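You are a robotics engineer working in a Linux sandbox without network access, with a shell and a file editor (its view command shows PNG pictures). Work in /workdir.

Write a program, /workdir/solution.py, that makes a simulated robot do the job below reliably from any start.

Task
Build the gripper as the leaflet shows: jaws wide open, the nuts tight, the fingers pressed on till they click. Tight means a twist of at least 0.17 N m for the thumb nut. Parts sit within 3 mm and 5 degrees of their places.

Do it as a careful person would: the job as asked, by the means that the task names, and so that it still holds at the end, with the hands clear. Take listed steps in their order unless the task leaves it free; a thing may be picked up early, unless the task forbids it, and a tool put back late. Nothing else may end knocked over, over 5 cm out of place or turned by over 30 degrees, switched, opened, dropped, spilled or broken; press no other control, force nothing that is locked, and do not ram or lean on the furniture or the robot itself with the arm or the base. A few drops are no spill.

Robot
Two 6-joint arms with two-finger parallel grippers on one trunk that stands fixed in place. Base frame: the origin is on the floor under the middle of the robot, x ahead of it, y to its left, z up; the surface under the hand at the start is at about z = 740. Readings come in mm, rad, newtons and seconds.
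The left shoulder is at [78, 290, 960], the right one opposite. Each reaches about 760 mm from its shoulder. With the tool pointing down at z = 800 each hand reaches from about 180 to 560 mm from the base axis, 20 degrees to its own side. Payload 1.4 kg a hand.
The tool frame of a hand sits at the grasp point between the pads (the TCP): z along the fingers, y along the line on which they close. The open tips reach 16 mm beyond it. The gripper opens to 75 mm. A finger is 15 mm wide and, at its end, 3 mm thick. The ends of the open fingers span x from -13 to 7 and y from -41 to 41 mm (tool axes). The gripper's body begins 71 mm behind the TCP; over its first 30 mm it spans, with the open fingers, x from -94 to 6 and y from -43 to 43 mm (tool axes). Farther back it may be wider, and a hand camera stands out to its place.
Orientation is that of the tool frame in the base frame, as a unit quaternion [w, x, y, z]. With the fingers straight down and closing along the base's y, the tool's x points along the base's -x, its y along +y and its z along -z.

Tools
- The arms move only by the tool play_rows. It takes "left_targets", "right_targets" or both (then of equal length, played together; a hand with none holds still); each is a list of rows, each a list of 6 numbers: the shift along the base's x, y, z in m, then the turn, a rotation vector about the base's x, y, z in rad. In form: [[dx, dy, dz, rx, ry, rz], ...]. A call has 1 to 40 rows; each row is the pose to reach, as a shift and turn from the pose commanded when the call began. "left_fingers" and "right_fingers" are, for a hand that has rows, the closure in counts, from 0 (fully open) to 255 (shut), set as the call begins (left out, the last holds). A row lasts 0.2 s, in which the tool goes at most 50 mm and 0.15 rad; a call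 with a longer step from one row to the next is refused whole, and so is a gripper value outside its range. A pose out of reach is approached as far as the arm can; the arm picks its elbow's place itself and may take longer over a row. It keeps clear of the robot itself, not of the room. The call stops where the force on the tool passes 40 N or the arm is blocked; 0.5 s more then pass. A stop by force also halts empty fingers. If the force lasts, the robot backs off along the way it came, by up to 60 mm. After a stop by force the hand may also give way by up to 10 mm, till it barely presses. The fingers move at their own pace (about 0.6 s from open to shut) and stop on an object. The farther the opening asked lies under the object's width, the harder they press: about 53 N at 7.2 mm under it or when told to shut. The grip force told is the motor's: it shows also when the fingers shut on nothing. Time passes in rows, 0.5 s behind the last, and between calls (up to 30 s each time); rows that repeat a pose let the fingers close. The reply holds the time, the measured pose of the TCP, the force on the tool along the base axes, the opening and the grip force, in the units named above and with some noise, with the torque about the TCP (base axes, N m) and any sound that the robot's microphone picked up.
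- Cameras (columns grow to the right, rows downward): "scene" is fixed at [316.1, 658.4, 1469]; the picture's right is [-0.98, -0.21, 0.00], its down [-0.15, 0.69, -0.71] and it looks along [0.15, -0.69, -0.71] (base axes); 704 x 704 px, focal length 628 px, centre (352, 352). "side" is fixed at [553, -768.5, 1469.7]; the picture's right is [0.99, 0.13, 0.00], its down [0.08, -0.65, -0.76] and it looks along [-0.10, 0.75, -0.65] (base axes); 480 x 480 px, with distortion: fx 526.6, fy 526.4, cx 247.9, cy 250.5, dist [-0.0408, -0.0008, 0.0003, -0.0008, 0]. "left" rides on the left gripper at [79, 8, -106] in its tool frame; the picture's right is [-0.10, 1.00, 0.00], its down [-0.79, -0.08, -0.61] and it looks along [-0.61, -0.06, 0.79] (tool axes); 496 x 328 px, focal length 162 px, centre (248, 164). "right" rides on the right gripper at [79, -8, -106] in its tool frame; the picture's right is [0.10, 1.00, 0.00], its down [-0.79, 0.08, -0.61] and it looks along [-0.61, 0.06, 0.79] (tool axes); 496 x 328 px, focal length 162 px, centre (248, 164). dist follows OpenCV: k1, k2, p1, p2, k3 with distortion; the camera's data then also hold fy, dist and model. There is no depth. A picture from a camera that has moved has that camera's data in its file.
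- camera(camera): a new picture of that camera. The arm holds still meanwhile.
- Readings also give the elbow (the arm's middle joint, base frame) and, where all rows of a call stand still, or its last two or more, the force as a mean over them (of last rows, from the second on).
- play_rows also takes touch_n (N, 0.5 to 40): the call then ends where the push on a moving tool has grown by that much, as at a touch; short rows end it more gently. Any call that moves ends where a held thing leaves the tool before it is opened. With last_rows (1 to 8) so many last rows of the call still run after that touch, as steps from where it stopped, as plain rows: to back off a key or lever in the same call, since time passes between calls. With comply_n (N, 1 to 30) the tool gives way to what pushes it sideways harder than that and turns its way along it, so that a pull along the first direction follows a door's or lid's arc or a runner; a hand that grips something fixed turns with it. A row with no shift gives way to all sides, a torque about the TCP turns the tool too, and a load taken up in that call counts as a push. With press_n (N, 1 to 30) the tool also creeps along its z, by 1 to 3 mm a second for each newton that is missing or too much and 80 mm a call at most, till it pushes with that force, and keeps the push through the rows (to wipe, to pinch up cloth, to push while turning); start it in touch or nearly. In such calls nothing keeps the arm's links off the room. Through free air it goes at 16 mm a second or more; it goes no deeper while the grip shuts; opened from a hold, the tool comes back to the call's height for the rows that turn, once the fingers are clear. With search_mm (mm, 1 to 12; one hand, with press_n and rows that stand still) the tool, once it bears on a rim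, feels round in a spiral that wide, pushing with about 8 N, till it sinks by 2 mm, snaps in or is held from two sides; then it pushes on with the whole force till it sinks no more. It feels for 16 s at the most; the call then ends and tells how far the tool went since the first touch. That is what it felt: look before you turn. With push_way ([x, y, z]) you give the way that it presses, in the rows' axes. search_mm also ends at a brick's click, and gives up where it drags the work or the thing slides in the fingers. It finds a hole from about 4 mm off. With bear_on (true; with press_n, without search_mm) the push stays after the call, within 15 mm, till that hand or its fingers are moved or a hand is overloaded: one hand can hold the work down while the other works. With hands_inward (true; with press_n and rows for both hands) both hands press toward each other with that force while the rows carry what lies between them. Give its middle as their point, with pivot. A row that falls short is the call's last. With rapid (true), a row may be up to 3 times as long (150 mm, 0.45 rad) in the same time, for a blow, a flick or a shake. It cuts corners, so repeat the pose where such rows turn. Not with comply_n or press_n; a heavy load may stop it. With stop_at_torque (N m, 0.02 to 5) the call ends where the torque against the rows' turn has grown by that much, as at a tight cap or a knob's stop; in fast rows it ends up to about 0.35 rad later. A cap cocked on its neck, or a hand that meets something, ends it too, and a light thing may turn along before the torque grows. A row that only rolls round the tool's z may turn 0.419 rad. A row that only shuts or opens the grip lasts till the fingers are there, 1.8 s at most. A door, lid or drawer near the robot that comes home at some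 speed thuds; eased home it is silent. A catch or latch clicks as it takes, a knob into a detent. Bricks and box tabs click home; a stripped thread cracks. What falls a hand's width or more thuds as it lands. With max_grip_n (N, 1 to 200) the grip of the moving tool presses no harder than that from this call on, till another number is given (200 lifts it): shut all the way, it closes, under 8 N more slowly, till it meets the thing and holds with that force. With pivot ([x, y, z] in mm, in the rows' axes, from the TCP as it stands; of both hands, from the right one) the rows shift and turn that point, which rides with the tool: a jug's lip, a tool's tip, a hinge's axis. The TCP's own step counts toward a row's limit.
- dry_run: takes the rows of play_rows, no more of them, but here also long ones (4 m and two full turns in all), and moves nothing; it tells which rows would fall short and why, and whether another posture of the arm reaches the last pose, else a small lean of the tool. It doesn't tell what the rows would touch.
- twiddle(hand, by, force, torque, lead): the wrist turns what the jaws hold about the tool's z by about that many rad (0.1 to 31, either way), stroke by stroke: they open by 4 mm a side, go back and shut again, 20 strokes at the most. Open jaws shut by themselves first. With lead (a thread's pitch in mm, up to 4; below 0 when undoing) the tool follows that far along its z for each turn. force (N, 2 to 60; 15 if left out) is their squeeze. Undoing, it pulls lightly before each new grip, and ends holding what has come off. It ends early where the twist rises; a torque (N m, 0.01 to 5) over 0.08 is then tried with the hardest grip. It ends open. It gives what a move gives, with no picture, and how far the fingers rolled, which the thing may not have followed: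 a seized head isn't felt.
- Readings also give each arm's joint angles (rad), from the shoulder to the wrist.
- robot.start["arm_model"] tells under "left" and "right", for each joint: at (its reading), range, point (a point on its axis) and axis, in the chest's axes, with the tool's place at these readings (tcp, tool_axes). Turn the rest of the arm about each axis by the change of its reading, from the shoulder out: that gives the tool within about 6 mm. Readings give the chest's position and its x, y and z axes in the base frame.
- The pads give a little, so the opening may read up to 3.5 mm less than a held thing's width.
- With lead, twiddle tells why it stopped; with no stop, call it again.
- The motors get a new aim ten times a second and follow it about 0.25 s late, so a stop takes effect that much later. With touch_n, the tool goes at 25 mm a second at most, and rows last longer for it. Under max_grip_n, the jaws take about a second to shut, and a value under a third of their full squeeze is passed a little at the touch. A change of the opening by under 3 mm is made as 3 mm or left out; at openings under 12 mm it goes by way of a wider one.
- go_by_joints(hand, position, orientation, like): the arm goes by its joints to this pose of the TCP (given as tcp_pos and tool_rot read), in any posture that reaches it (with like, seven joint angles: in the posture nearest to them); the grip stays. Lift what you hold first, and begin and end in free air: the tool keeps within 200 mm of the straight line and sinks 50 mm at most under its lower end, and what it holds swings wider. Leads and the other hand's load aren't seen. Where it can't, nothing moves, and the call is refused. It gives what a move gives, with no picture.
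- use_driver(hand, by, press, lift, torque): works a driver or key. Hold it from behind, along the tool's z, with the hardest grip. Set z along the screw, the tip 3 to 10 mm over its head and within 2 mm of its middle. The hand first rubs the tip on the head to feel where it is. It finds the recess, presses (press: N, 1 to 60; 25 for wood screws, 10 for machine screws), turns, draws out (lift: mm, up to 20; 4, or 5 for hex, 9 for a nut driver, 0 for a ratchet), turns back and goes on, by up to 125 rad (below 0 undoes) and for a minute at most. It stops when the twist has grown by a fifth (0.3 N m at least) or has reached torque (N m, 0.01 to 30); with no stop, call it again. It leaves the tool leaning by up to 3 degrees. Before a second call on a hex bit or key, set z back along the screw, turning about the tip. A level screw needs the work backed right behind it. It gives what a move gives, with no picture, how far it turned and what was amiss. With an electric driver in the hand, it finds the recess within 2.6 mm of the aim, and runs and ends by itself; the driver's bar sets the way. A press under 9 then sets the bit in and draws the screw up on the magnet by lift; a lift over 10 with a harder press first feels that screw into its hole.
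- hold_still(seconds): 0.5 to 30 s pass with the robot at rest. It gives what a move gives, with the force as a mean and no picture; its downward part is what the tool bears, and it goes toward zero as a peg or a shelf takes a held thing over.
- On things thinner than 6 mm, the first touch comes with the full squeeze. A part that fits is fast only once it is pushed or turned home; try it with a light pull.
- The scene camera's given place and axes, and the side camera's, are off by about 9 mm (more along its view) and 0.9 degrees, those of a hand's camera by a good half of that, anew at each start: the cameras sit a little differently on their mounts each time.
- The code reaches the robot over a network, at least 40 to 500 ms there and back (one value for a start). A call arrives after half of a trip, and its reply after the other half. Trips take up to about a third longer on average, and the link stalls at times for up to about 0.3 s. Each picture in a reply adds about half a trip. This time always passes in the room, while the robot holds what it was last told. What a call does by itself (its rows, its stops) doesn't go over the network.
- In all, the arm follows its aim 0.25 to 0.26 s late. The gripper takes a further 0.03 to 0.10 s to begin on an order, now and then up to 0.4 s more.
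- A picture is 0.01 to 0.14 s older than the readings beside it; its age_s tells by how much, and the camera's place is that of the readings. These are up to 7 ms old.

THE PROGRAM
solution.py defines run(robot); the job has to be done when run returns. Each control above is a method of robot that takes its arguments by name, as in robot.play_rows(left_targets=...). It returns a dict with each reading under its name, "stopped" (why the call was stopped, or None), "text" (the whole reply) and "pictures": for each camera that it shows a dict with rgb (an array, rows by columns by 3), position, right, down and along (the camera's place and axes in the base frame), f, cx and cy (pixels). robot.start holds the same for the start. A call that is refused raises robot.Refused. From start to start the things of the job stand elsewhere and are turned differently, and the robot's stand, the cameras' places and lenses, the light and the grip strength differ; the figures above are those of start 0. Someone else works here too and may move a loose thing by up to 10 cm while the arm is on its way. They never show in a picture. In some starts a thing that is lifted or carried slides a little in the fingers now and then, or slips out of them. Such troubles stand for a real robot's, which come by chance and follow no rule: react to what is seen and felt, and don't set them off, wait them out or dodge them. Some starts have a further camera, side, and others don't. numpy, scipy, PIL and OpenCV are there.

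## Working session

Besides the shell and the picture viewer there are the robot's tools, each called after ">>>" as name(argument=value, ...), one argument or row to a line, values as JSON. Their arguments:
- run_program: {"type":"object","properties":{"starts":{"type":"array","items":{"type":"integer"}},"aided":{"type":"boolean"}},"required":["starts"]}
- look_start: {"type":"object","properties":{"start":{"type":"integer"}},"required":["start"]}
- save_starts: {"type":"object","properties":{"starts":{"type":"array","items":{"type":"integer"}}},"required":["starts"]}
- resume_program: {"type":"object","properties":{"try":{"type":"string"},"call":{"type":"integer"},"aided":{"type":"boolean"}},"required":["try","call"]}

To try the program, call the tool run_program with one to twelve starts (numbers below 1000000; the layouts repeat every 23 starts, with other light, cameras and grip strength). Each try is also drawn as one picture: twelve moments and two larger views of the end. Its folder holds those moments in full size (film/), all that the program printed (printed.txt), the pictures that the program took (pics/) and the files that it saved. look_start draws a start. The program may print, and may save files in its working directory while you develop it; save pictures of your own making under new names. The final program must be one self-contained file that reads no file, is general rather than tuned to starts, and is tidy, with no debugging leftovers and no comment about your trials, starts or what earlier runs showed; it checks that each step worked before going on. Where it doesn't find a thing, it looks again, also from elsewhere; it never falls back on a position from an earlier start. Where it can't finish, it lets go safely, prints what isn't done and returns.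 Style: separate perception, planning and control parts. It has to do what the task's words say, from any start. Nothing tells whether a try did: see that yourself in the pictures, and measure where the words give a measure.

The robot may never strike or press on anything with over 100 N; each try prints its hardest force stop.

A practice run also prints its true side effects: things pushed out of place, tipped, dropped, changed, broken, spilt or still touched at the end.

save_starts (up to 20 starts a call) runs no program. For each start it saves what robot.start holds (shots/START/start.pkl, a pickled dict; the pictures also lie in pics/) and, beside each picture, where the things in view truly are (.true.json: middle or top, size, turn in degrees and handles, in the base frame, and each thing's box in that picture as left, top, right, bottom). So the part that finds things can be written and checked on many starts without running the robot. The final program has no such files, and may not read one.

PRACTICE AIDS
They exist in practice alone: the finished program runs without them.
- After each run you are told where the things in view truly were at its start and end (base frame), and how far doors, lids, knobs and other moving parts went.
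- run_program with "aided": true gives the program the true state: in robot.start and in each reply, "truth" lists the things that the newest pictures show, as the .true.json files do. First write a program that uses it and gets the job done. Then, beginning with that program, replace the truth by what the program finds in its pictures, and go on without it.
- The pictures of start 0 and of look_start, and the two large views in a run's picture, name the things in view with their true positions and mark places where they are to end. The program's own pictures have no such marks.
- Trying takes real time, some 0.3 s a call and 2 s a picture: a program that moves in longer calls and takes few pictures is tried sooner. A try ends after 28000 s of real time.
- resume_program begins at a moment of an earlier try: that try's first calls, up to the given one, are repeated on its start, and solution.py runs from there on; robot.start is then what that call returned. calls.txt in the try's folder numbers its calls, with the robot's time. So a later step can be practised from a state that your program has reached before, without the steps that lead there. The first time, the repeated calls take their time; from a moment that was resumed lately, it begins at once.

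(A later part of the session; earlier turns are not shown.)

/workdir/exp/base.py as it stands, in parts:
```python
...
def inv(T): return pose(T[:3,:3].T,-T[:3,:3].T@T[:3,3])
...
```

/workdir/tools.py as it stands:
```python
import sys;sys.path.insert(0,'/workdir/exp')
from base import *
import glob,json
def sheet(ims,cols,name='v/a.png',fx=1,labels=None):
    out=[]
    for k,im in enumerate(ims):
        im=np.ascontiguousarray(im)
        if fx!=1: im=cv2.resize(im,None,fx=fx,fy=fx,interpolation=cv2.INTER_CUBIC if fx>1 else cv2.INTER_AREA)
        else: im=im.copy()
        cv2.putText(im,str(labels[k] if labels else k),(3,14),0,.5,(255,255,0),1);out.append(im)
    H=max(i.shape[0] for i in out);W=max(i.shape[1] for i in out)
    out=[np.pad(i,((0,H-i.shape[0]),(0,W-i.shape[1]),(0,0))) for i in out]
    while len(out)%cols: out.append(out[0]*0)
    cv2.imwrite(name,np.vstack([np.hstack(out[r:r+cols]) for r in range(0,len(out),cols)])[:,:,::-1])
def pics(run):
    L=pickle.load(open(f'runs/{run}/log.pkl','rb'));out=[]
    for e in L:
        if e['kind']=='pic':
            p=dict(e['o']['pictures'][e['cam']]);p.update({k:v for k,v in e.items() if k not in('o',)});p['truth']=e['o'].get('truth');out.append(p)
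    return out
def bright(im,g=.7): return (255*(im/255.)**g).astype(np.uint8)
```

View /workdir/v/a.png

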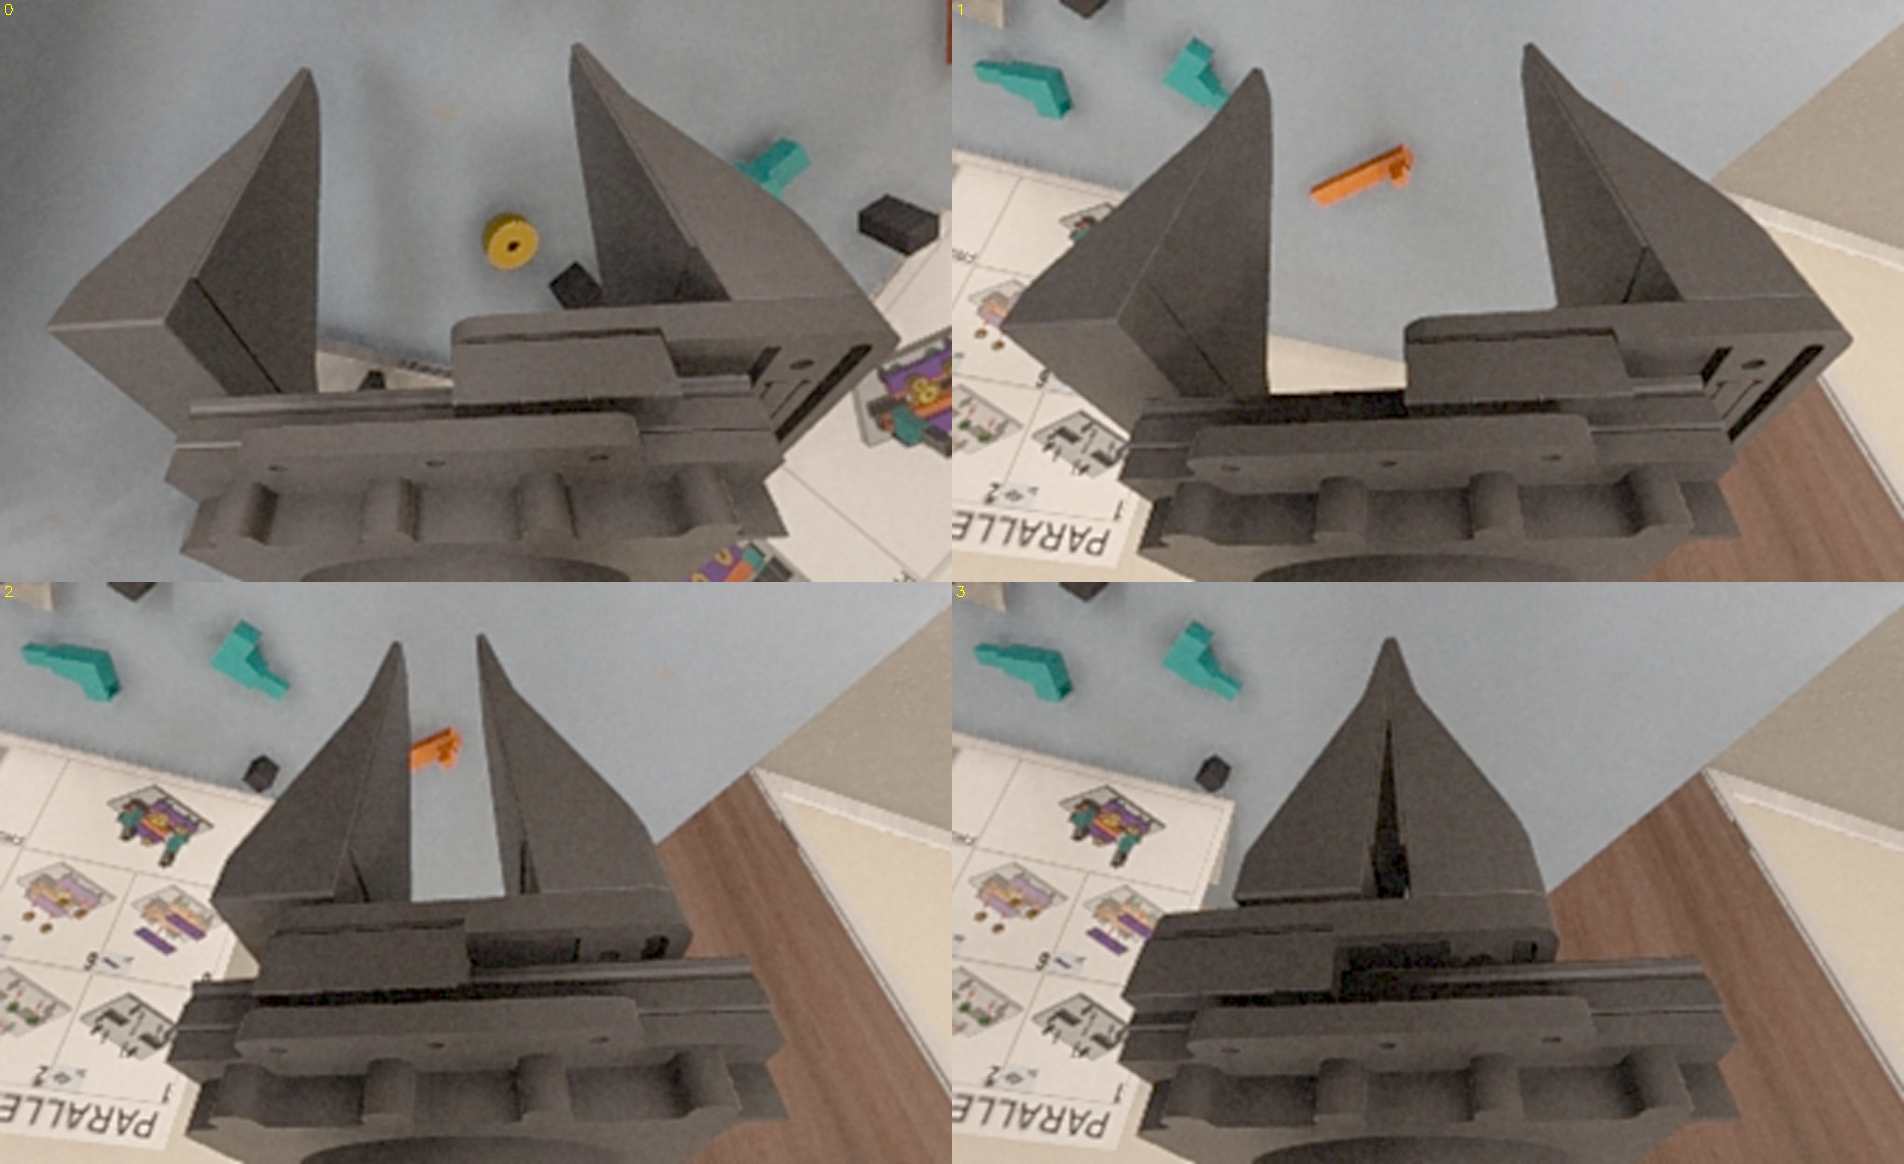

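```bash
mkdir -p /workdir/src; cd /workdir/src; cat > 10_geometry.py <<'E'
import itertools
import math

import cv2
import numpy as np
from scipy.spatial.transform import Rotation

# ======================================================================================
# Geometry: poses are 4x4 matrices, lengths are in mm, angles in rad.
# ======================================================================================

TABLE_Z = 740.0
UP = np.array([0.0, 0.0, 1.0])
DEG = math.pi / 180
norm = np.linalg.norm


def rot_x(a):
    c, s = math.cos(a), math.sin(a)
    return np.array([[1, 0, 0], [0, c, -s], [0, s, c]])


def rot_y(a):
    c, s = math.cos(a), math.sin(a)
    return np.array([[c, 0, s], [0, 1, 0], [-s, 0, c]])


def rot_z(a):
    c, s = math.cos(a), math.sin(a)
    return np.array([[c, -s, 0], [s, c, 0], [0, 0, 1]])


def rot_exp(vector):
    return cv2.Rodrigues(np.asarray(vector, float))[0]


def rot_log(matrix):
    return Rotation.from_matrix(matrix).as_rotvec()


def pose(position=(0, 0, 0), rotation=None):
    result = np.eye(4)
    result[:3, 3] = position
    if rotation is not None:
        result[:3, :3] = rotation
    return result


def inverse(frame):
    return pose(-frame[:3, :3].T @ frame[:3, 3], frame[:3, :3].T)


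def apply(frame, points):
    return np.asarray(points, float) @ frame[:3, :3].T + frame[:3, 3]


def shifted(frame, offset):
    return pose(frame[:3, 3] + offset, frame[:3, :3])


def raised(frame, height):
    return shifted(frame, UP * height)


def twist(vector):
    """The pose made of a shift (first three numbers) and a rotation vector."""
    return pose(vector[:3], rot_exp(vector[3:]))


def untwist(frame):
    return np.r_[frame[:3, 3], rot_log(frame[:3, :3])]


def blend(start, end, share):
    turn = rot_log(end[:3, :3] @ start[:3, :3].T)
    return pose(start[:3, 3] + (end[:3, 3] - start[:3, 3]) * share, rot_exp(turn * share) @ start[:3, :3])


def heading(vector):
    return math.atan2(vector[1], vector[0])


def wrap(angle, period=2 * math.pi):
    return (angle + period / 2) % period - period / 2


def gap(first, second):
    """Horizontal distance between two poses."""
    return norm(first[:2, 3] - second[:2, 3])


def ramp(value, low, high):
    return np.clip((value - low) / (high - low), 0, 1)


E
cat > 20_shape.py <<'E'
# ======================================================================================
# Shapes: unions of prisms and upright cylinders that can be ray-cast and outlined.
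# ======================================================================================

MATERIALS = ("table", "steel", "plate", "gripper", "dark", "green", "yellow", "orange", "purple", "teal")
MATERIAL = {name: index for index, name in enumerate(MATERIALS)}
MAX_PLANES = 8


class Shape:
    def __init__(self, material, spacing=1.5):
        self.material, self.spacing = material, spacing
        self._prisms, self._cylinders, self._holes, self._edges, self._surface = [], [], [], [], []

    def _count(self, length, spacing):
        return max(1, int(length / spacing + 0.377))

    def _add_edge(self, start, end, material):
        length = norm(end - start)
        self._surface += [start + (end - start) * s for s in np.linspace(0, 1, self._count(length, 5) + 1)]
        count = self._count(length, self.spacing)
        for share in (np.arange(count) + 0.5) / count:
            self._edges.append(np.r_[start + (end - start) * share, (end - start) / length, material])

    def _add_circle(self, x, y, radius, z, material):
        count = self._count(2 * math.pi * radius, self.spacing)
        for angle in np.arange(count) * 2 * math.pi / count:
            c, s = math.cos(angle), math.sin(angle)
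            self._edges.append(np.array([x + radius * c, y + radius * s, z, -s, c, 0, material]))

    def prism(self, polygon, low, high, frame=np.eye(4), material=None):
        """A convex polygon, drawn out along the z axis of `frame`."""
        material = MATERIAL[material or self.material]
        bottom = apply(frame, [(x, y, low) for x, y in polygon])
        top = apply(frame, [(x, y, high) for x, y in polygon])
        axis, middle = frame[:3, 2], (bottom.mean(0) + top.mean(0)) / 2
        planes = [np.r_[axis, axis @ top[0]], np.r_[-axis, -axis @ bottom[0]]]
        for i in range(len(polygon)):
            normal = np.cross(top[i] - top[i - 1], axis)
            normal *= np.sign(normal @ (top[i] - middle)) / norm(normal)
            planes.append(np.r_[normal, normal @ top[i]])
            for start, end in ((top[i - 1], top[i]), (bottom[i - 1], bottom[i]), (bottom[i], top[i])):
                self._add_edge(start, end, material)
        self._prisms.append((planes + planes[:1] * (MAX_PLANES - len(planes)), material))
        return self

    def box(self, x0, x1, y0, y1, z0, z1, **options):
        return self.prism([(x0, y0), (x1, y0), (x1, y1), (x0, y1)], z0, z1, **options)

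    def cylinder(self, x, y, radius, low, high, material=None):
        material = MATERIAL[material or self.material]
        self._cylinders.append((x, y, radius, low, high, material))
        for z in (low, high):
            self._add_circle(x, y, radius, z, material)
            self._surface += [(x + radius * math.cos(a), y + radius * math.sin(a), z) for a in np.arange(12) * 30 * DEG]
        return self

    def hole(self, x, y, radius, z):
        """The rim of a bore; it is outlined but hides nothing."""
        self._add_circle(x, y, radius, z, -1)
        return self

    def finish(self):
        self.planes = np.array([p for p, _ in self._prisms]).reshape(-1, MAX_PLANES, 4)
        self.cylinders = np.array(self._cylinders).reshape(-1, 6)
        self.materials = np.array([m for _, m in self._prisms] + [c[5] for c in self._cylinders])
        self.edges, self.surface = np.array(self._edges), np.array(self._surface)
        self.low, self.high = self.surface.min(0), self.surface.max(0)
        self.middle = (self.low + self.high) / 2
        self.radius = norm(self.surface - self.middle, axis=1).max() + 1
        return self

    def outline(self, eye):
        """Rows of point, direction and material along all edges, with the cylinders' contours as seen from `eye`."""
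        rows = [self.edges]
        for x, y, radius, low, high, material in self.cylinders:
            towards = eye[:2] - (x, y)
            spread = math.acos(min(1, radius / max(norm(towards), 1e-6)))
            count = self._count(high - low, self.spacing)
            for angle in (heading(towards) + spread, heading(towards) - spread):
                line = np.tile([x + radius * math.cos(angle), y + radius * math.sin(angle), 0, 0, 0, 1, material], (count, 1))
                line[:, 2] = low + (high - low) * (np.arange(count) + 0.5) / count
                rows.append(line)
        return np.concatenate(rows)

    def cast(self, eye, rays, shrink=0.0):
        """For rays from `eye`: the multiple of each ray at which it first hits, and the material and normal there."""
        depths, normals = [], []
        if len(self.planes):
            along = (rays @ self.planes[:, :, :3].reshape(-1, 3).T).reshape(len(rays), -1, MAX_PLANES)
            along[np.abs(along) < 1e-9] = 1e-9
            cross = (self.planes[:, :, 3] - shrink - self.planes[:, :, :3] @ eye) / along
            entries = np.where(along < 0, cross, -np.inf)
            enter, leave = entries.max(2), np.where(along > 0, cross, np.inf).min(2)
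            depths.append(np.where((enter < leave) & (enter > 0), enter, np.inf))
            normals.append(self.planes[np.arange(len(self.planes)), entries.argmax(2), :3])
        if len(self.cylinders):
            offset, radius = eye[:2] - self.cylinders[:, :2], self.cylinders[:, 2] - shrink
            a = (rays[:, :2] ** 2).sum(1)[:, None] + 1e-12
            b = rays[:, :2] @ offset.T
            square = b * b - a * ((offset ** 2).sum(1) - radius ** 2)
            root = np.sqrt(np.maximum(square, 0))
            caps = (self.cylinders[:, 3:5] + (shrink, -shrink) - eye[2]) / (rays[:, 2, None, None] + 1e-12)
            wall = (-b - root) / a
            enter, leave = np.maximum(wall, caps.min(2)), np.minimum((-b + root) / a, caps.max(2))
            depths.append(np.where((square > 0) & (enter < leave) & (enter > 0), enter, np.inf))
            normal = np.zeros(enter.shape + (3,))
            normal[..., :2] = (offset + wall[..., None] * rays[:, None, :2]) / radius[:, None]
            normal[enter > wall] = UP
            normals.append(normal)
        depths, normals = np.concatenate(depths, 1), np.concatenate(normals, 1)
        rows, first = np.arange(len(rays)), depths.argmin(1)
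        return depths[rows, first], self.materials[first], normals[rows, first]

    def distance(self, points):
        """A lower bound of each point's distance from the shape; negative inside."""
        result = np.full(len(points), np.inf)
        if len(self.planes):
            sides = (points @ self.planes[:, :, :3].reshape(-1, 3).T).reshape(len(points), -1, MAX_PLANES)
            result = (sides - self.planes[:, :, 3]).max(2).min(1)
        for x, y, radius, low, high, _ in self.cylinders:
            radial = np.hypot(points[:, 0] - x, points[:, 1] - y) - radius
            result = np.minimum(result, np.maximum(radial, np.maximum(low - points[:, 2], points[:, 2] - high)))
        return result


def cast_rays(bodies, eye, rays, shrink=0.0):
    """Ray-cast a list of (shape, pose): depth, material, normal and index of the body hit (-1 for none)."""
    depth, material = np.full(len(rays), np.inf), np.zeros(len(rays), int)
    normal, owner = np.zeros((len(rays), 3)), np.full(len(rays), -1)
    units = rays / norm(rays, axis=1)[:, None]
    for index, (shape, frame) in enumerate(bodies):
        centre = apply(frame, shape.middle) - eye
        near = np.flatnonzero(centre @ centre - np.maximum(units @ centre, 0) ** 2 < shape.radius ** 2)
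        if not len(near):
            continue
        hit, kind, facing = shape.cast(apply(inverse(frame), eye), rays[near] @ frame[:3, :3], shrink)
        closer = hit < depth[near]
        rows = near[closer]
        depth[rows], material[rows], owner[rows] = hit[closer], kind[closer], index
        normal[rows] = facing[closer] @ frame[:3, :3].T
    return depth, material, normal, owner


E
cat > 40_vision.py <<'E'
# ======================================================================================
# Perception, part 1: pictures, and fitting a shape's edges to them.
# ======================================================================================

HUES = {"green": (115, 28), "yellow": (44, 13), "orange": (17, 13), "purple": (276, 35), "teal": (172, 24)}
TABLE_TINT = np.array([0.93, 1.0, 1.04], np.float32)


class Picture:
    """One image with the pose of its camera and a mask of the pixels that the robot's own hand leaves free."""

    def __init__(self, data, camera):
        self.rgb = data["rgb"].astype(np.float32)
        self.f, self.centre = data["f"], np.array([data["cx"], data["cy"]]) - 0.5
        self.camera = camera
        self.free = np.ones(self.rgb.shape[:2], np.uint8)
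        self._maps = {}
        coarse = self.rgb[::4, ::4].reshape(-1, 3) + 1
        bluish = coarse[(coarse[:, 2] > 1.01 * coarse[:, 0]) & (coarse[:, 0] > 0.7 * coarse[:, 2])
                        & (coarse[:, 1] > coarse[:, 0]) & (coarse[:, 1] > 40)]
        table = np.median(bluish, axis=0) if len(bluish) > 200 else np.median(coarse) * TABLE_TINT
        self.balance = (TABLE_TINT / table).astype(np.float32)

    def project(self, points):
        local = apply(inverse(self.camera), points)
        return self.centre + self.f * local[..., :2] / np.maximum(local[..., 2:], 1e-3)

    def rays(self, pixels):
        flat = (np.asarray(pixels, float) - self.centre) / self.f
        return np.concatenate([flat, np.ones(flat.shape[:-1] + (1,))], -1) @ self.camera[:3, :3].T

    def on_plane(self, pixels, z):
        rays, eye = self.rays(pixels), self.camera[:3, 3]
        return eye + rays * ((z - eye[2]) / np.minimum(rays[..., 2:], -1e-3))

    def usable(self, pixels, border=3):
        height, width = self.free.shape
        u, v = np.clip(pixels[..., 0], -1, width), np.clip(pixels[..., 1], -1, height)
        inside = (u >= border) & (u < width - 1 - border) & (v >= border) & (v < height - 1 - border)
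        return inside & (self.free[np.rint(v * inside).astype(int), np.rint(u * inside).astype(int)] > 0)

    def likeness(self, material):
        """How much each pixel looks like the material, from 0 to 1."""
        if material not in self._maps:
            if "hsv" not in self._maps:
                self._maps["hsv"] = cv2.cvtColor(cv2.GaussianBlur(self.rgb, (0, 0), 0.5) * self.balance, cv2.COLOR_RGB2HSV)
            hue, saturation, value = cv2.split(self._maps["hsv"])
            if material in HUES:
                middle, width = HUES[material]
                away = np.abs((hue - middle + 180) % 360 - 180)
                found = ramp(away, 1.3 * width, 0.7 * width) * ramp(saturation, 0.22, 0.42) * ramp(saturation * value, 0.04, 0.1)
            else:
                found = ramp(value, 0.62, 0.36) * ramp(saturation * value, 0.16, 0.09)
            self._maps[material] = found.astype(np.float32)
        return self._maps[material]


def lookup(image, pixels):
    """Bilinear samples of an image at an array of pixels (rows x columns x 2)."""
    return cv2.remap(image, pixels.astype(np.float32), None, cv2.INTER_LINEAR, borderMode=cv2.BORDER_REPLICATE)


class Outline:
    """The visible edge samples of some bodies in a picture. Normals point away from the body's own material."""

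    def __init__(self, picture, bodies, others=(), creases=False):
        eye, rows, index = picture.camera[:3, 3], [], []
        for number, (shape, frame) in enumerate(bodies):
            local = shape.outline(apply(inverse(frame), eye))
            rows.append(np.c_[apply(frame, local[:, :3]), local[:, 3:6] @ frame[:3, :3].T, local[:, 6]])
            index.append(np.c_[np.full(len(local), number), np.arange(len(local))])
        rows, index = np.concatenate(rows), np.concatenate(index)
        scene = list(bodies) + list(others)
        keep = picture.usable(picture.project(rows[:, :3])) & ((rows[:, 6] >= MATERIAL["gripper"]) | (rows[:, 6] < 0))
        rows, index = rows[keep], index[keep]
        keep = cast_rays(scene, eye, rows[:, :3] - eye, 0.15)[0] > 1
        rows, index = rows[keep], index[keep]
        pixels = picture.project(rows[:, :3])
        tangents = picture.project(rows[:, :3] + 0.1 * rows[:, 3:6]) - pixels
        stretch = norm(tangents, axis=1) + 1e-9
        normals = np.c_[tangents[:, 1], -tangents[:, 0]] / stretch[:, None]
        sides = np.concatenate([pixels - 0.9 * normals, pixels + 0.9 * normals])
        _, material, facing, _ = cast_rays(scene, eye, picture.rays(sides))
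        material, facing = material.reshape(2, -1), facing.reshape(2, -1, 3)
        own, rim = rows[:, 6].astype(int), rows[:, 6] < 0
        own[rim] = material[0, rim]
        inside = material == own
        normals[inside[1] & ~inside[0]] *= -1
        beyond = np.where(inside[0], material[1], material[0])
        contour = (inside[0] != inside[1]) & ~((own == MATERIAL["dark"]) & (beyond == MATERIAL["gripper"]))
        crease = inside.all(0) & (rim | ((facing[0] * facing[1]).sum(1) < 0.6)) & (own > MATERIAL["dark"])
        keep = contour | (crease & creases)
        self.points, self.pixels, self.normals = rows[keep, :3], pixels[keep], normals[keep]
        self.material, self.contour, self.index = own[keep], contour[keep], index[keep]
        self.weight = np.minimum(1, 10 * stretch[keep])

    def __len__(self):
        return len(self.points)

    def _likeness(self, picture, pixels):
        result = np.zeros(pixels.shape[:2], np.float32)
        for material in np.unique(self.material):
            rows = self.material == material
            result[rows] = lookup(picture.likeness(MATERIALS[material]), pixels[rows])
        return result

    def evidence(self, picture, shifts):
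        """For each shift of the whole outline: how well the material lies just inside it and not just outside."""
        moved = self.pixels[:, None] + shifts[None]
        step = 1.5 * self.normals[:, None]
        contrast = self._likeness(picture, moved - step) - self._likeness(picture, moved + step)
        weight = self.weight * self.contour
        return weight @ contrast / (weight.sum() + 1e-6)

    def best_shift(self, picture, reach):
        """The shift in pixels, at most `reach`, that lays the outline best on the picture, and its evidence."""
        stride = 1.0 if reach < 6 else 1.5
        steps = np.arange(-int(reach / stride), int(reach / stride) + 1) * stride
        shifts = np.stack(np.meshgrid(steps, steps), -1).reshape(-1, 2)
        score = self.evidence(picture, shifts)
        best = np.argmax(score - 0.04 * (shifts ** 2).sum(1) / reach ** 2)
        return shifts[best], score[best]

    def candidates(self, picture, reach):
        """Up to three edges along each sample's normal: their offsets in pixels and their credibility."""
        offsets = np.arange(-reach - 2, reach + 2.01, 0.5)
        line = self.pixels[:, None] + offsets[None, :, None] * self.normals[:, None]
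        along = np.c_[-self.normals[:, 1], self.normals[:, 0]][:, None] * 0.7
        profile = (lookup(picture.rgb, line - along) + lookup(picture.rgb, line) + lookup(picture.rgb, line + along)) / 3
        profile = (profile[:, :-2] + 2 * profile[:, 1:-1] + profile[:, 2:]) / 4
        slope = norm(profile[:, 2:] - profile[:, :-2], axis=2)
        left, middle, right = slope[:, 1:-3], slope[:, 2:-2], slope[:, 3:-1]
        like = self._likeness(picture, line)
        inner, outer = like[:, 1:-7], like[:, 7:-1]
        plain = (self.material <= MATERIAL["dark"])[:, None]
        level = profile.sum(2) + 15
        darker = ramp(level[:, 6:] / level[:, :-6], 1.15, 1.7) * (0.3 + 0.7 * inner)
        fitting = np.where(plain, darker, ramp(inner - outer, 0.1, 0.6))
        fitting = np.where(self.contour[:, None], fitting, 0.6 * np.maximum(inner, outer))
        score = fitting * ramp(middle, 5, 16) * ((middle >= left) & (middle > right))
        place = offsets[4:-4] + 0.25 * (left - right) / np.minimum(left - 2 * middle + right, -1e-6)
        order = np.argsort(-score, axis=1)[:, :3]
        return np.take_along_axis(place, order, 1), np.take_along_axis(score, order, 1)


class Fit:
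    """Result of `fit_pose`: the pose, its covariance in the pose's own axes, and the share of edges that agree."""

    def __init__(self, frame, covariance, agreement=0.0, samples=0):
        self.pose, self.covariance, self.agreement, self.samples = frame, covariance, agreement, samples

    def good(self, agreement=0.6, samples=12):
        return self.agreement >= agreement and self.samples >= samples


def spread(shift, turn):
    """Covariance of a pose from standard deviations in mm and degrees."""
    return np.diag(np.r_[np.ones(3) * shift, np.ones(3) * np.asarray(turn) * DEG] ** 2)


def pixel_jacobian(picture, frame, points):
    """How the pixels of points that ride on `frame` move with a twist in the frame's axes (points x 2 x 6)."""
    to_camera = inverse(picture.camera) @ frame
    local = apply(inverse(frame), points)
    seen = apply(to_camera, local)
    shift = picture.f / seen[:, 2, None, None] * (to_camera[:2, :3] - (seen[:, :2] / seen[:, 2:])[:, :, None] * to_camera[2, :3])
    return np.concatenate([shift, np.cross(local[:, None], shift)], 2)


def fit_pose(picture, bodies, frame, covariance, others=(), search=0.0, reaches=(4, 2)):
    """Move `frame`, on which the (shape, pose) `bodies` ride, until their edges lie on the picture's."""
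    start, prior = frame, np.linalg.inv(covariance)
    result = Fit(frame, covariance)

    def outline_at(creases):
        return Outline(picture, [(shape, frame @ offset) for shape, offset in bodies], others, creases)

    if search:
        outline = outline_at(False)
        if len(outline) < 6:
            return result
        shift, _ = outline.best_shift(picture, search)
        jacobian = pixel_jacobian(picture, frame, outline.points).reshape(-1, 6)
        weight = 2.0 / len(outline)
        frame = frame @ twist(np.linalg.solve(prior + weight * jacobian.T @ jacobian,
                                              weight * jacobian.T @ np.tile(shift, len(outline))))
    for reach in reaches:
        outline = outline_at(reach <= 2)
        if len(outline) < 6:
            return result
        places, scores = outline.candidates(picture, reach)
        jacobian = np.einsum("nij,ni->nj", pixel_jacobian(picture, frame, outline.points), outline.normals)
        drift, step, rows = untwist(inverse(start) @ frame), np.zeros(6), np.arange(len(outline))
        trust = 6.0 / (1 + len(outline) / 250)
        for width in np.r_[np.geomspace(0.7 * reach, 0.45, 7), 0.45]:
            misses = places - (jacobian @ step)[:, None]
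            votes = scores / (1 + (misses / width) ** 2) ** 2
            best = votes.argmax(1)
            weight = votes[rows, best] * outline.weight * trust
            information = prior + jacobian.T @ (jacobian * weight[:, None])
            step = np.linalg.solve(information, jacobian.T @ (weight * places[rows, best]) - prior @ drift)
        frame = frame @ twist(step)
    agrees = ((np.abs(misses) < 0.8) & (scores > 0.25)).any(1)[outline.contour]
    return Fit(frame, np.linalg.inv(information), agrees.mean() if len(agrees) else 0.0, len(agrees))


E
cd ..; cat > dev.py <<'E'
import glob,pickle,json,sys
def source(upto='99',skip=()):
    return ''.join(open(f).read() for f in sorted(glob.glob('/workdir/src/[0-9]*.py')) if f.split('/')[-1][:2]<=upto and f.split('/')[-1][:2] not in skip)
for _f in sorted(glob.glob('/workdir/src/[0-9]*.py')): exec(compile(open(_f).read(),_f,'exec'))
np.set_printoptions(precision=2,suppress=True,linewidth=200)
import tools
from tools import sheet,bright,pics
def given(p): return pose(p['position'],np.array([p['right'],p['down'],p['along']]).T)
def draw(pic,bodies,others=(),fx=4,box=None,pad=12,creases=True,gamma=.7):
    o=Outline(pic,bodies,others,creases)
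    if box is None:
        px=np.concatenate([pic.project(apply(f,s.surface)) for s,f in bodies])
        H,W=pic.free.shape
        x0,y0=np.clip(px.min(0)-pad,0,[W-20,H-20]).astype(int);x1,y1=np.clip(px.max(0)+pad,[x0+20,y0+20],[W,H]).astype(int)
    else: x0,y0,x1,y1=box
    if fx>50: fx=fx/max(x1-x0,y1-y0)
    im=cv2.resize(bright(pic.rgb[y0:y1,x0:x1],gamma),None,fx=fx,fy=fx,interpolation=cv2.INTER_CUBIC)
    for p,c in zip(o.pixels,o.contour):
        u=((p-[x0,y0]+.5)*fx-.5)*16
        cv2.circle(im,(int(u[0]),int(u[1])),18,(255,255,255) if c else (0,0,255),-1,cv2.LINE_AA,4)
    return im
E
cat > models0.py <<'E'
from dev import *
def palm(p):
    s=Shape('dark',2.5)
    s.box(-88,88,-62,62,0,p['pt'],material='plate')
    s.cylinder(0,0,4,p['pt'],24,'steel')
    for k in (0,np.pi):
        F=pose(rotation=rot_z(k))
        s.box(p['r0'],p['r1'],-p['rw'],p['rw'],p['pt'],p['rh'],frame=F)
        s.box(p['s0'],p['s1'],p['sy0'],p['sy1'],p['pt'],p['sh'],frame=F)
        s.box(p['k0'],p['k1'],p['ky0'],p['ky1'],p['pt'],p['kh'],frame=F)
        s.box(-p['k1'],-p['k0'],p['ky0'],p['ky1'],p['pt'],p['kh'],frame=F)
    for x in (-27,27):
        for y in (-47,47):
            s.cylinder(x,y,5,p['pt'],22,'steel');s.cylinder(x,y,3,22,40,'steel')
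    return s.finish()
PALM=dict(pt=8,r0=24,r1=79,rw=12.5,rh=12,s0=65,s1=70,sy0=20,sy1=38,sh=18,k0=45,k1=52,ky0=42,ky1=60,kh=21)
def hide(pic):
    pic.free[:]=1
    cv2.fillPoly(pic.free,[np.int32([(200,135),(215,135),(215,235),(285,235),(280,128),(300,128),(430,235),(400,328),(120,328),(95,235)])],0)
E
python3 -c "
from models0 import *
P=[p for p in pics('005_start12')+pics('005_start11') if p['name']=='gripper palm']
S=palm(PALM);ims=[]
for p in P[:12]:
    t=[t for t in p['truth'] if t['name']=='gripper palm'][0]
    pic=Picture(p,given(p));hide(pic)
    T=pose(t['centre'][:2]+[740],rot_z(t['yaw']*DEG))
    f=fit_pose(pic,[(S,np.eye(4))],T,spread(10,4),search=25,reaches=(8,6,4,2))
    print(untwist(inverse(T)@f.pose)*[1,1,1,57,57,57],f.agreement,f.samples)
    ims.append(draw(pic,[(S,f.pose)],fx=2,box=(90,0,410,180)))
sheet(ims,3)
"

```

```text
Traceback (most recent call last):
  File "<string>", line 3, in <module>
    P=[p for p in pics('005_start12')+pics('005_start11') if p['name']=='gripper palm']
                                      ~~~~^^^^^^^^^^^^^^^
  File "/workdir/tools.py", line 16, in pics
    L=pickle.load(open(f'runs/{run}/log.pkl','rb'));out=[]
                  ~~~~^^^^^^^^^^^^^^^^^^^^^^^^^^^^
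FileNotFoundError: [Errno 2] No such file or directory: 'runs/005_start11/log.pkl'
```

View /workdir/v/a.png

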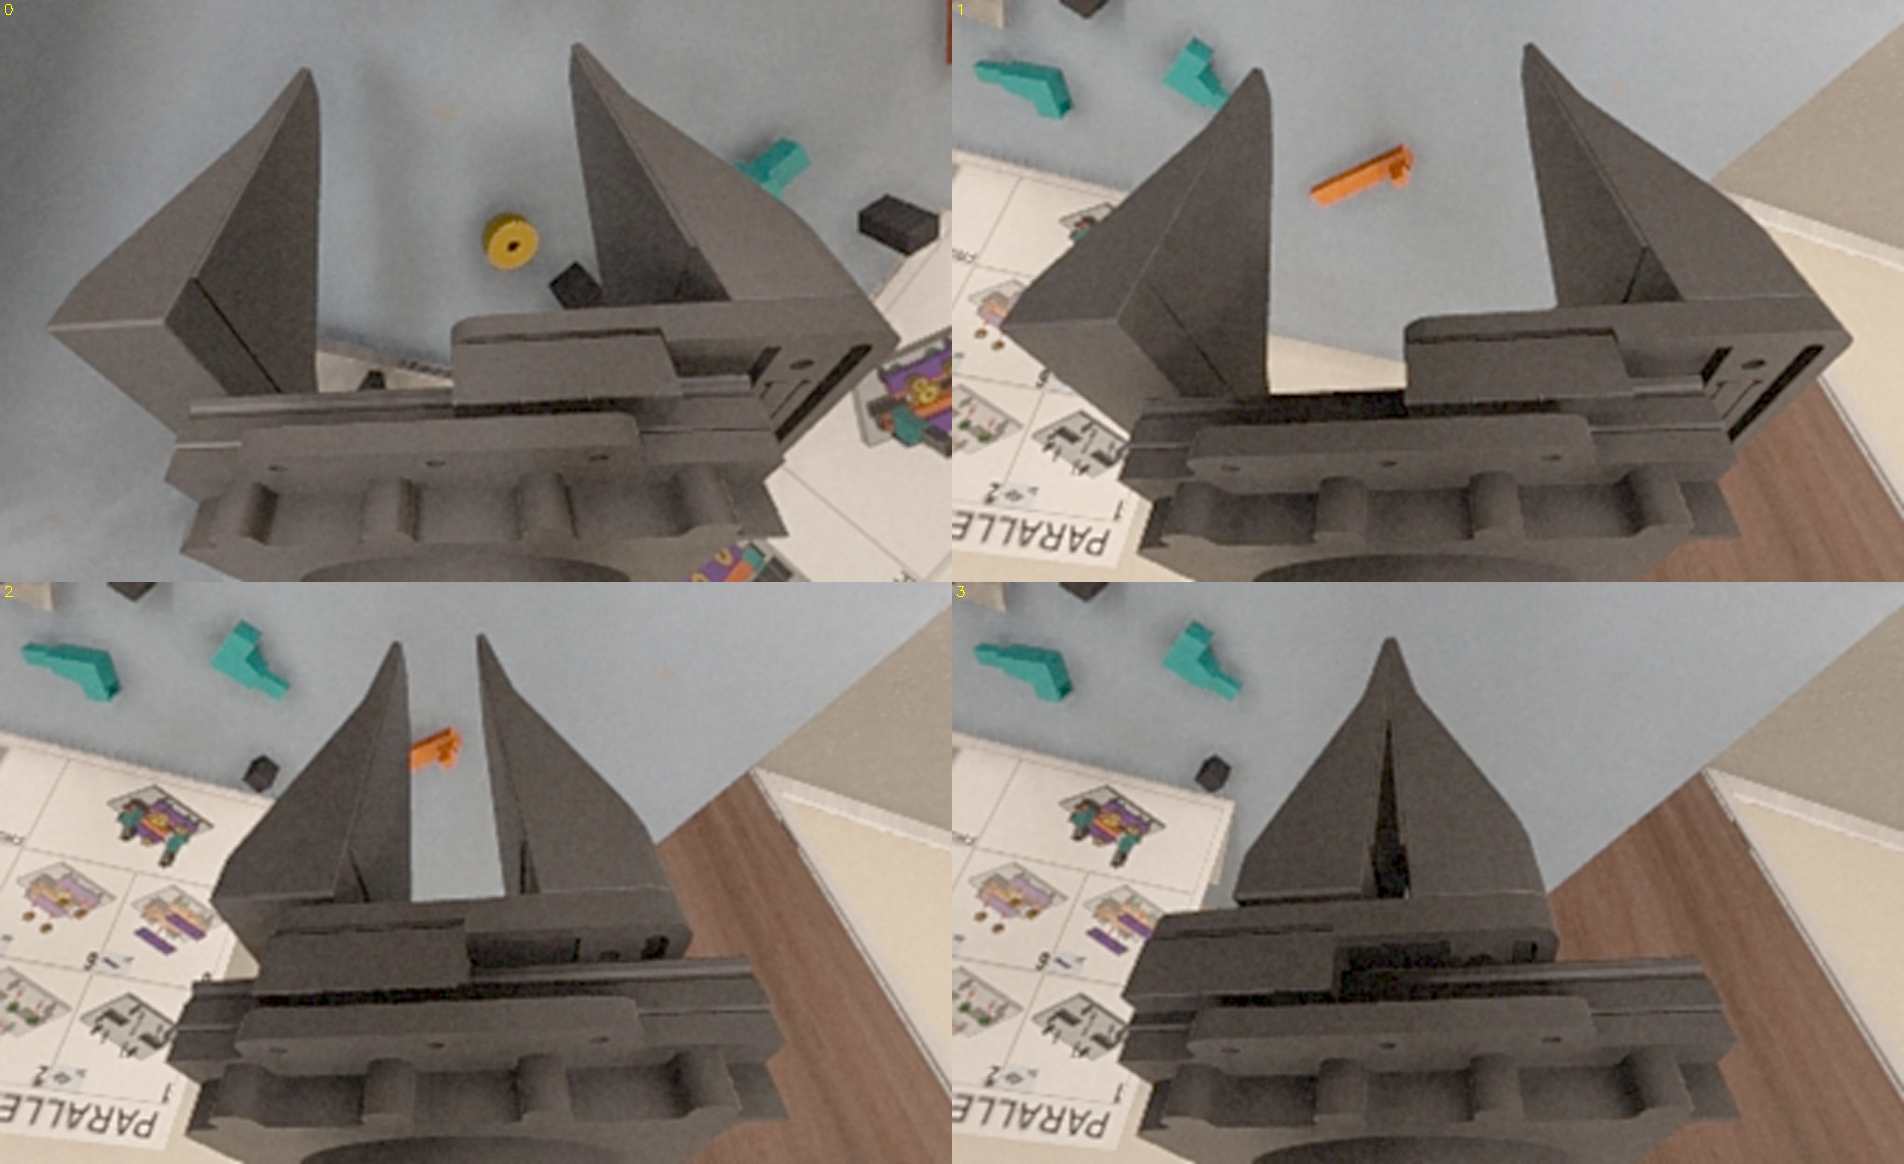

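```bash
cd /workdir; python3 -c "
from models0 import *
P=[p for p in pics('005_start12')+pics('005_start5') if p['name']=='gripper palm']
S=palm(PALM);ims=[]
for p in P[:9]:
    t=[t for t in p['truth'] if t['name']=='gripper palm'][0]
    pic=Picture(p,given(p));hide(pic)
    T=pose(t['centre'][:2]+[740],rot_z(t['yaw']*DEG))
    f=fit_pose(pic,[(S,np.eye(4))],T,spread(10,4),search=25,reaches=(8,6,4,2))
    print(untwist(inverse(T)@f.pose)*[1,1,1,57,57,57],f.agreement,f.samples)
    ims.append(draw(pic,[(S,f.pose)],fx=2,box=(90,0,410,180)))
sheet(ims,3)
"

```

```text
[10.093  8.28   2.964  1.662  2.265 -2.424] 0.464 250
[ 8.933 -1.15   6.004 -1.831 -1.194 -3.068] 0.540650406504065 246
[-1.552 -8.14   8.307 -2.664 -1.393 -2.709] 0.38095238095238093 210
[-11.649  -7.975  10.105  -0.238  -0.774  -2.941] 0.5625 272
[-12.968  -3.268  13.905  -4.372  -2.911  -2.771] 0.54296875 256
[ -3.294 -15.705   9.965 -10.325   0.531  -0.926] 0.608 250
[  5.008 -11.328   2.289  -2.618   1.036  -1.275] 0.4703196347031963 219
[ 5.084 -1.501 -4.393 -2.902  1.472 -0.669] 0.6266094420600858 233
[ 5.561 -6.291 11.276 -0.465  2.318 -4.268] 0.5582329317269076 249
```

View /workdir/v/a.png

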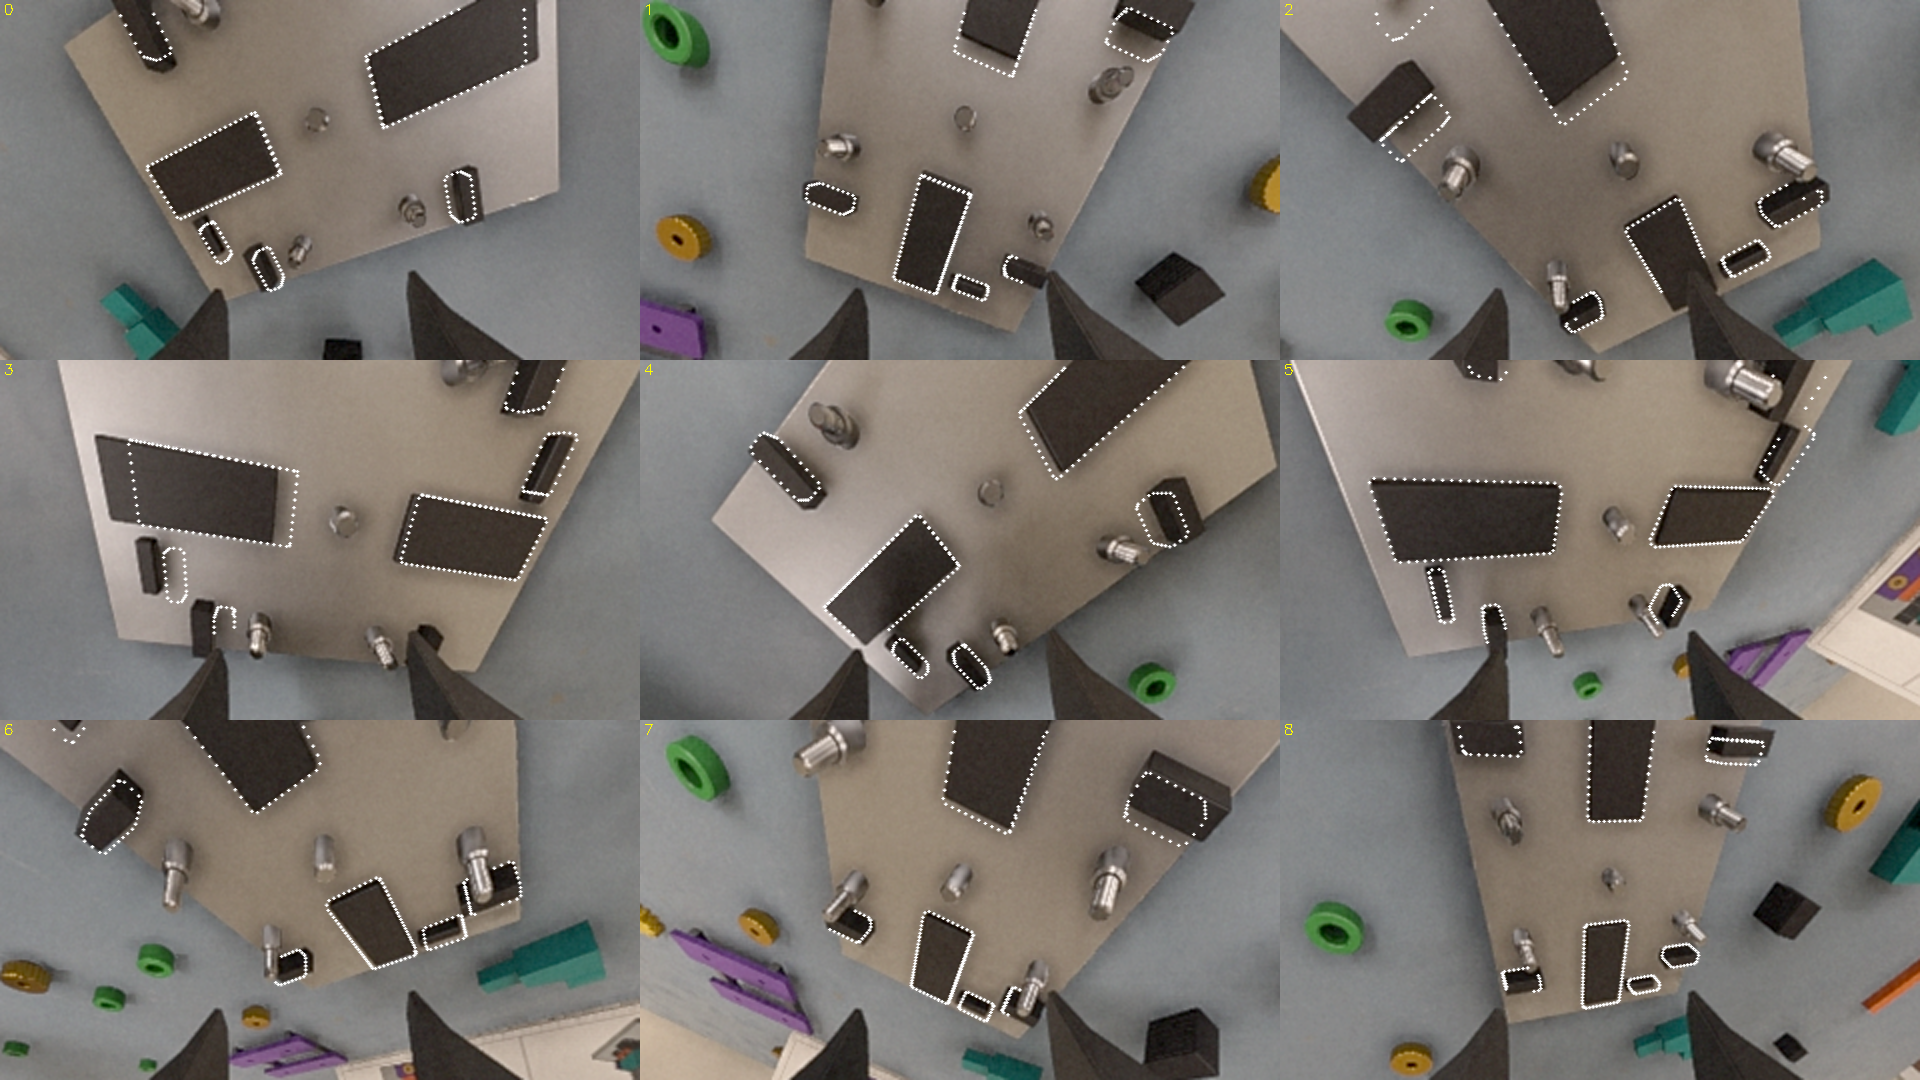

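```bash
cd /workdir; cat >> models0.py <<'E'
def generic(o,picture,reach):
    offsets=np.arange(-reach-2,reach+2.01,.5)
    line=o.pixels[:,None]+offsets[None,:,None]*o.normals[:,None]
    along=np.c_[-o.normals[:,1],o.normals[:,0]][:,None]
    pr=sum(lookup(picture.rgb,line+k*along) for k in(-1,0,1))/3
    pr=(pr[:,:-2]+2*pr[:,1:-1]+pr[:,2:])/4;sl=norm(pr[:,2:]-pr[:,:-2],axis=2)
    l,m,r=sl[:,1:-3],sl[:,2:-2],sl[:,3:-1]
    sc=ramp(m,4,20)*((m>=l)&(m>r));pl=offsets[4:-4]+.25*(l-r)/np.minimum(l-2*m+r,-1e-6)
    k=np.argsort(-sc,1)[:,:3];return np.take_along_axis(pl,k,1),np.take_along_axis(sc,k,1)
def bundle(make,par,free,views,reaches,sig=3,gen=(),verbose=True):
    """views: dicts pic,T,T0,cov,others"""
    par=dict(par);p0=dict(par);K=len(free)
    for reach in reaches:
        S=make(par);D=[make({**par,k:par[k]+1e-4}) for k in free];data=[]
        for v in views:
            o=Outline(v['pic'],[(S,v['T'])],v.get('others',()),reach<=2)
            if len(o)<8: continue
            pl,sc=o.candidates(v['pic'],reach)
            if gen:
                g=np.isin(o.material,[MATERIAL[m] for m in gen]);a,b=generic(o,v['pic'],reach);pl[g]=a[g];sc[g]=b[g]
            PJ=np.einsum('nij,ni->nj',pixel_jacobian(v['pic'],v['T'],o.points),o.normals)
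            eye=apply(inverse(v['T']),v['pic'].camera[:3,3]);base=S.outline(eye)[o.index[:,1],:3]
            Jp=np.array([(((d.outline(eye)[o.index[:,1],:3]-base)/1e-4)*PJ[:,:3]).sum(1) for d in D]).T.reshape(len(o),K)
            data.append([v,o,pl,sc,PJ,Jp,np.zeros(6)])
        dp=np.zeros(K)
        for width in np.r_[np.geomspace(.7*reach,max(.45,reach/5),6)]:
            H=np.eye(K)/sig**2;g=-np.array([par[k]-p0[k] for k in free])/sig**2;back=[];res=[]
            for d in data:
                v,o,pl,sc,PJ,Jp,st=d;mi=pl-(PJ@st+Jp@dp)[:,None];vo=sc/(1+(mi/width)**2)**2;b=vo.argmax(1);r=np.arange(len(o))
                w=vo[r,b]*o.weight*4;y=pl[r,b];Pi=np.linalg.inv(v['cov'])
                A=np.linalg.inv(Pi+PJ.T@(PJ*w[:,None]));B=PJ.T@(Jp*w[:,None]);c=PJ.T@(w*y)-Pi@untwist(inverse(v['T0'])@v['T'])
                H+=Jp.T@(Jp*w[:,None])-B.T@A@B;g+=Jp.T@(w*y)-B.T@A@c;back.append((A,B,c));res.append(np.where(sc[r,b]>.2,mi[r,b],9)[o.contour]);v['agree']=(abs(res[-1])<.8).mean()
            dp=np.linalg.solve(H,g)
            for d,(A,B,c) in zip(data,back): d[6]=A@(c-B@dp)
        for d in data: d[0]['T']=d[0]['T']@twist(d[6])
        for k,x in zip(free,dp): par[k]+=x
        res=np.concatenate(res)
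        if verbose: print(reach,'agree %.2f med %.3f'%((abs(res)<.8).mean(),np.median(abs(res))),end='; ')
    print();print({k:round(float(par[k]),2) for k in par});print('sd',dict(zip(free,np.sqrt(np.diag(np.linalg.inv(H))).round(2).tolist())))
    return par
E
cat > t1.py <<'E'
from models0 import *
PALM=dict(pt=8,r0=26,r1=80,rw=12,rh=11,s0=66,s1=70,sy0=17,sy1=37,sh=16,k0=46,k1=53,ky0=40,ky1=61,kh=22)
def palm2(p):
    s=palm(p);s.edges[s.edges[:,6]==2,6]=9;s.materials[s.materials==2]=9;return s
P=[p for p in pics('005_start12')+pics('005_start5') if p['name']=='gripper palm']
S=palm(PALM);V=[]
for p in P:
    t=[t for t in p['truth'] if t['name']=='gripper palm'][0]
    pic=Picture(p,given(p));hide(pic)
    T=pose(t['centre'][:2]+[740],rot_z(t['yaw']*DEG))
    f=fit_pose(pic,[(S,np.eye(4))],T,spread(10,2),search=25,reaches=(10,8))
    V.append(dict(pic=pic,T=f.pose,T0=T,cov=spread(15,4)))
par=bundle(palm2,PALM,[k for k in PALM if k!='pt'],V,(10,8,8,6,6,4,4,3),gen=('teal',))
print(np.array([v['agree'] for v in V]))
V=[v for v in V if v['agree']>.6]
par=bundle(palm2,par,[k for k in PALM if k!='pt'],V,(3,2.5,2.5),gen=('teal',))
pickle.dump((V,par),open('v/palm.pkl','wb'))
S=palm2(par);S.edges[S.edges[:,6]==1,6]=8;S.materials[S.materials==1]=8;S.cylinders[:,5]=8
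sheet([draw(v['pic'],[(S,v['T'])],fx=2,box=(90,0,410,180),creases=False) for v in V[:9]],3)
E
python3 t1.py
```

```text
10 agree 0.92 med 0.181; 8 agree 0.95 med 0.157; 8 agree 0.95 med 0.155; 6 agree 0.96 med 0.153; 6 agree 0.96 med 0.152; 4 agree 0.96 med 0.148; 4 agree 0.95 med 0.149; 3 agree 0.95 med 0.145; 
{'pt': 8.0, 'r0': 24.44, 'r1': 80.44, 'rw': 12.0, 'rh': 11.86, 's0': 66.55, 's1': 72.24, 'sy0': 16.4, 'sy1': 35.93, 'sh': 15.19, 'k0': 46.58, 'k1': 54.31, 'ky0': 38.59, 'ky1': 60.31, 'kh': 20.01}
sd {'r0': 0.02, 'r1': 0.04, 'rw': 0.01, 'rh': 0.05, 's0': 0.03, 's1': 0.04, 'sy0': 0.05, 'sy1': 0.05, 'sh': 0.08, 'k0': 0.02, 'k1': 0.02, 'ky0': 0.02, 'ky1': 0.03, 'kh': 0.05}
[0.993 0.985 0.945 0.963 0.968 0.974 0.973 0.988 0.977 0.927 0.992 0.949 0.945 0.874 0.889 0.994 0.977 0.886 0.913 0.914 0.986 0.981 0.966 0.979 0.943 0.962 0.975 0.949 0.936 0.933]
3 agree 0.95 med 0.146; 2.5 agree 0.95 med 0.142; 2.5 agree 0.95 med 0.143; 
{'pt': 8.0, 'r0': 24.44, 'r1': 80.42, 'rw': 12.0, 'rh': 11.86, 's0': 66.56, 's1': 72.25, 'sy0': 16.39, 'sy1': 35.93, 'sh': 15.16, 'k0': 46.57, 'k1': 54.31, 'ky0': 38.6, 'ky1': 60.31, 'kh': 19.99}
sd {'r0': 0.02, 'r1': 0.04, 'rw': 0.01, 'rh': 0.05, 's0': 0.03, 's1': 0.04, 'sy0': 0.05, 'sy1': 0.05, 'sh': 0.08, 'k0': 0.02, 'k1': 0.02, 'ky0': 0.02, 'ky1': 0.03, 'kh': 0.05}
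```

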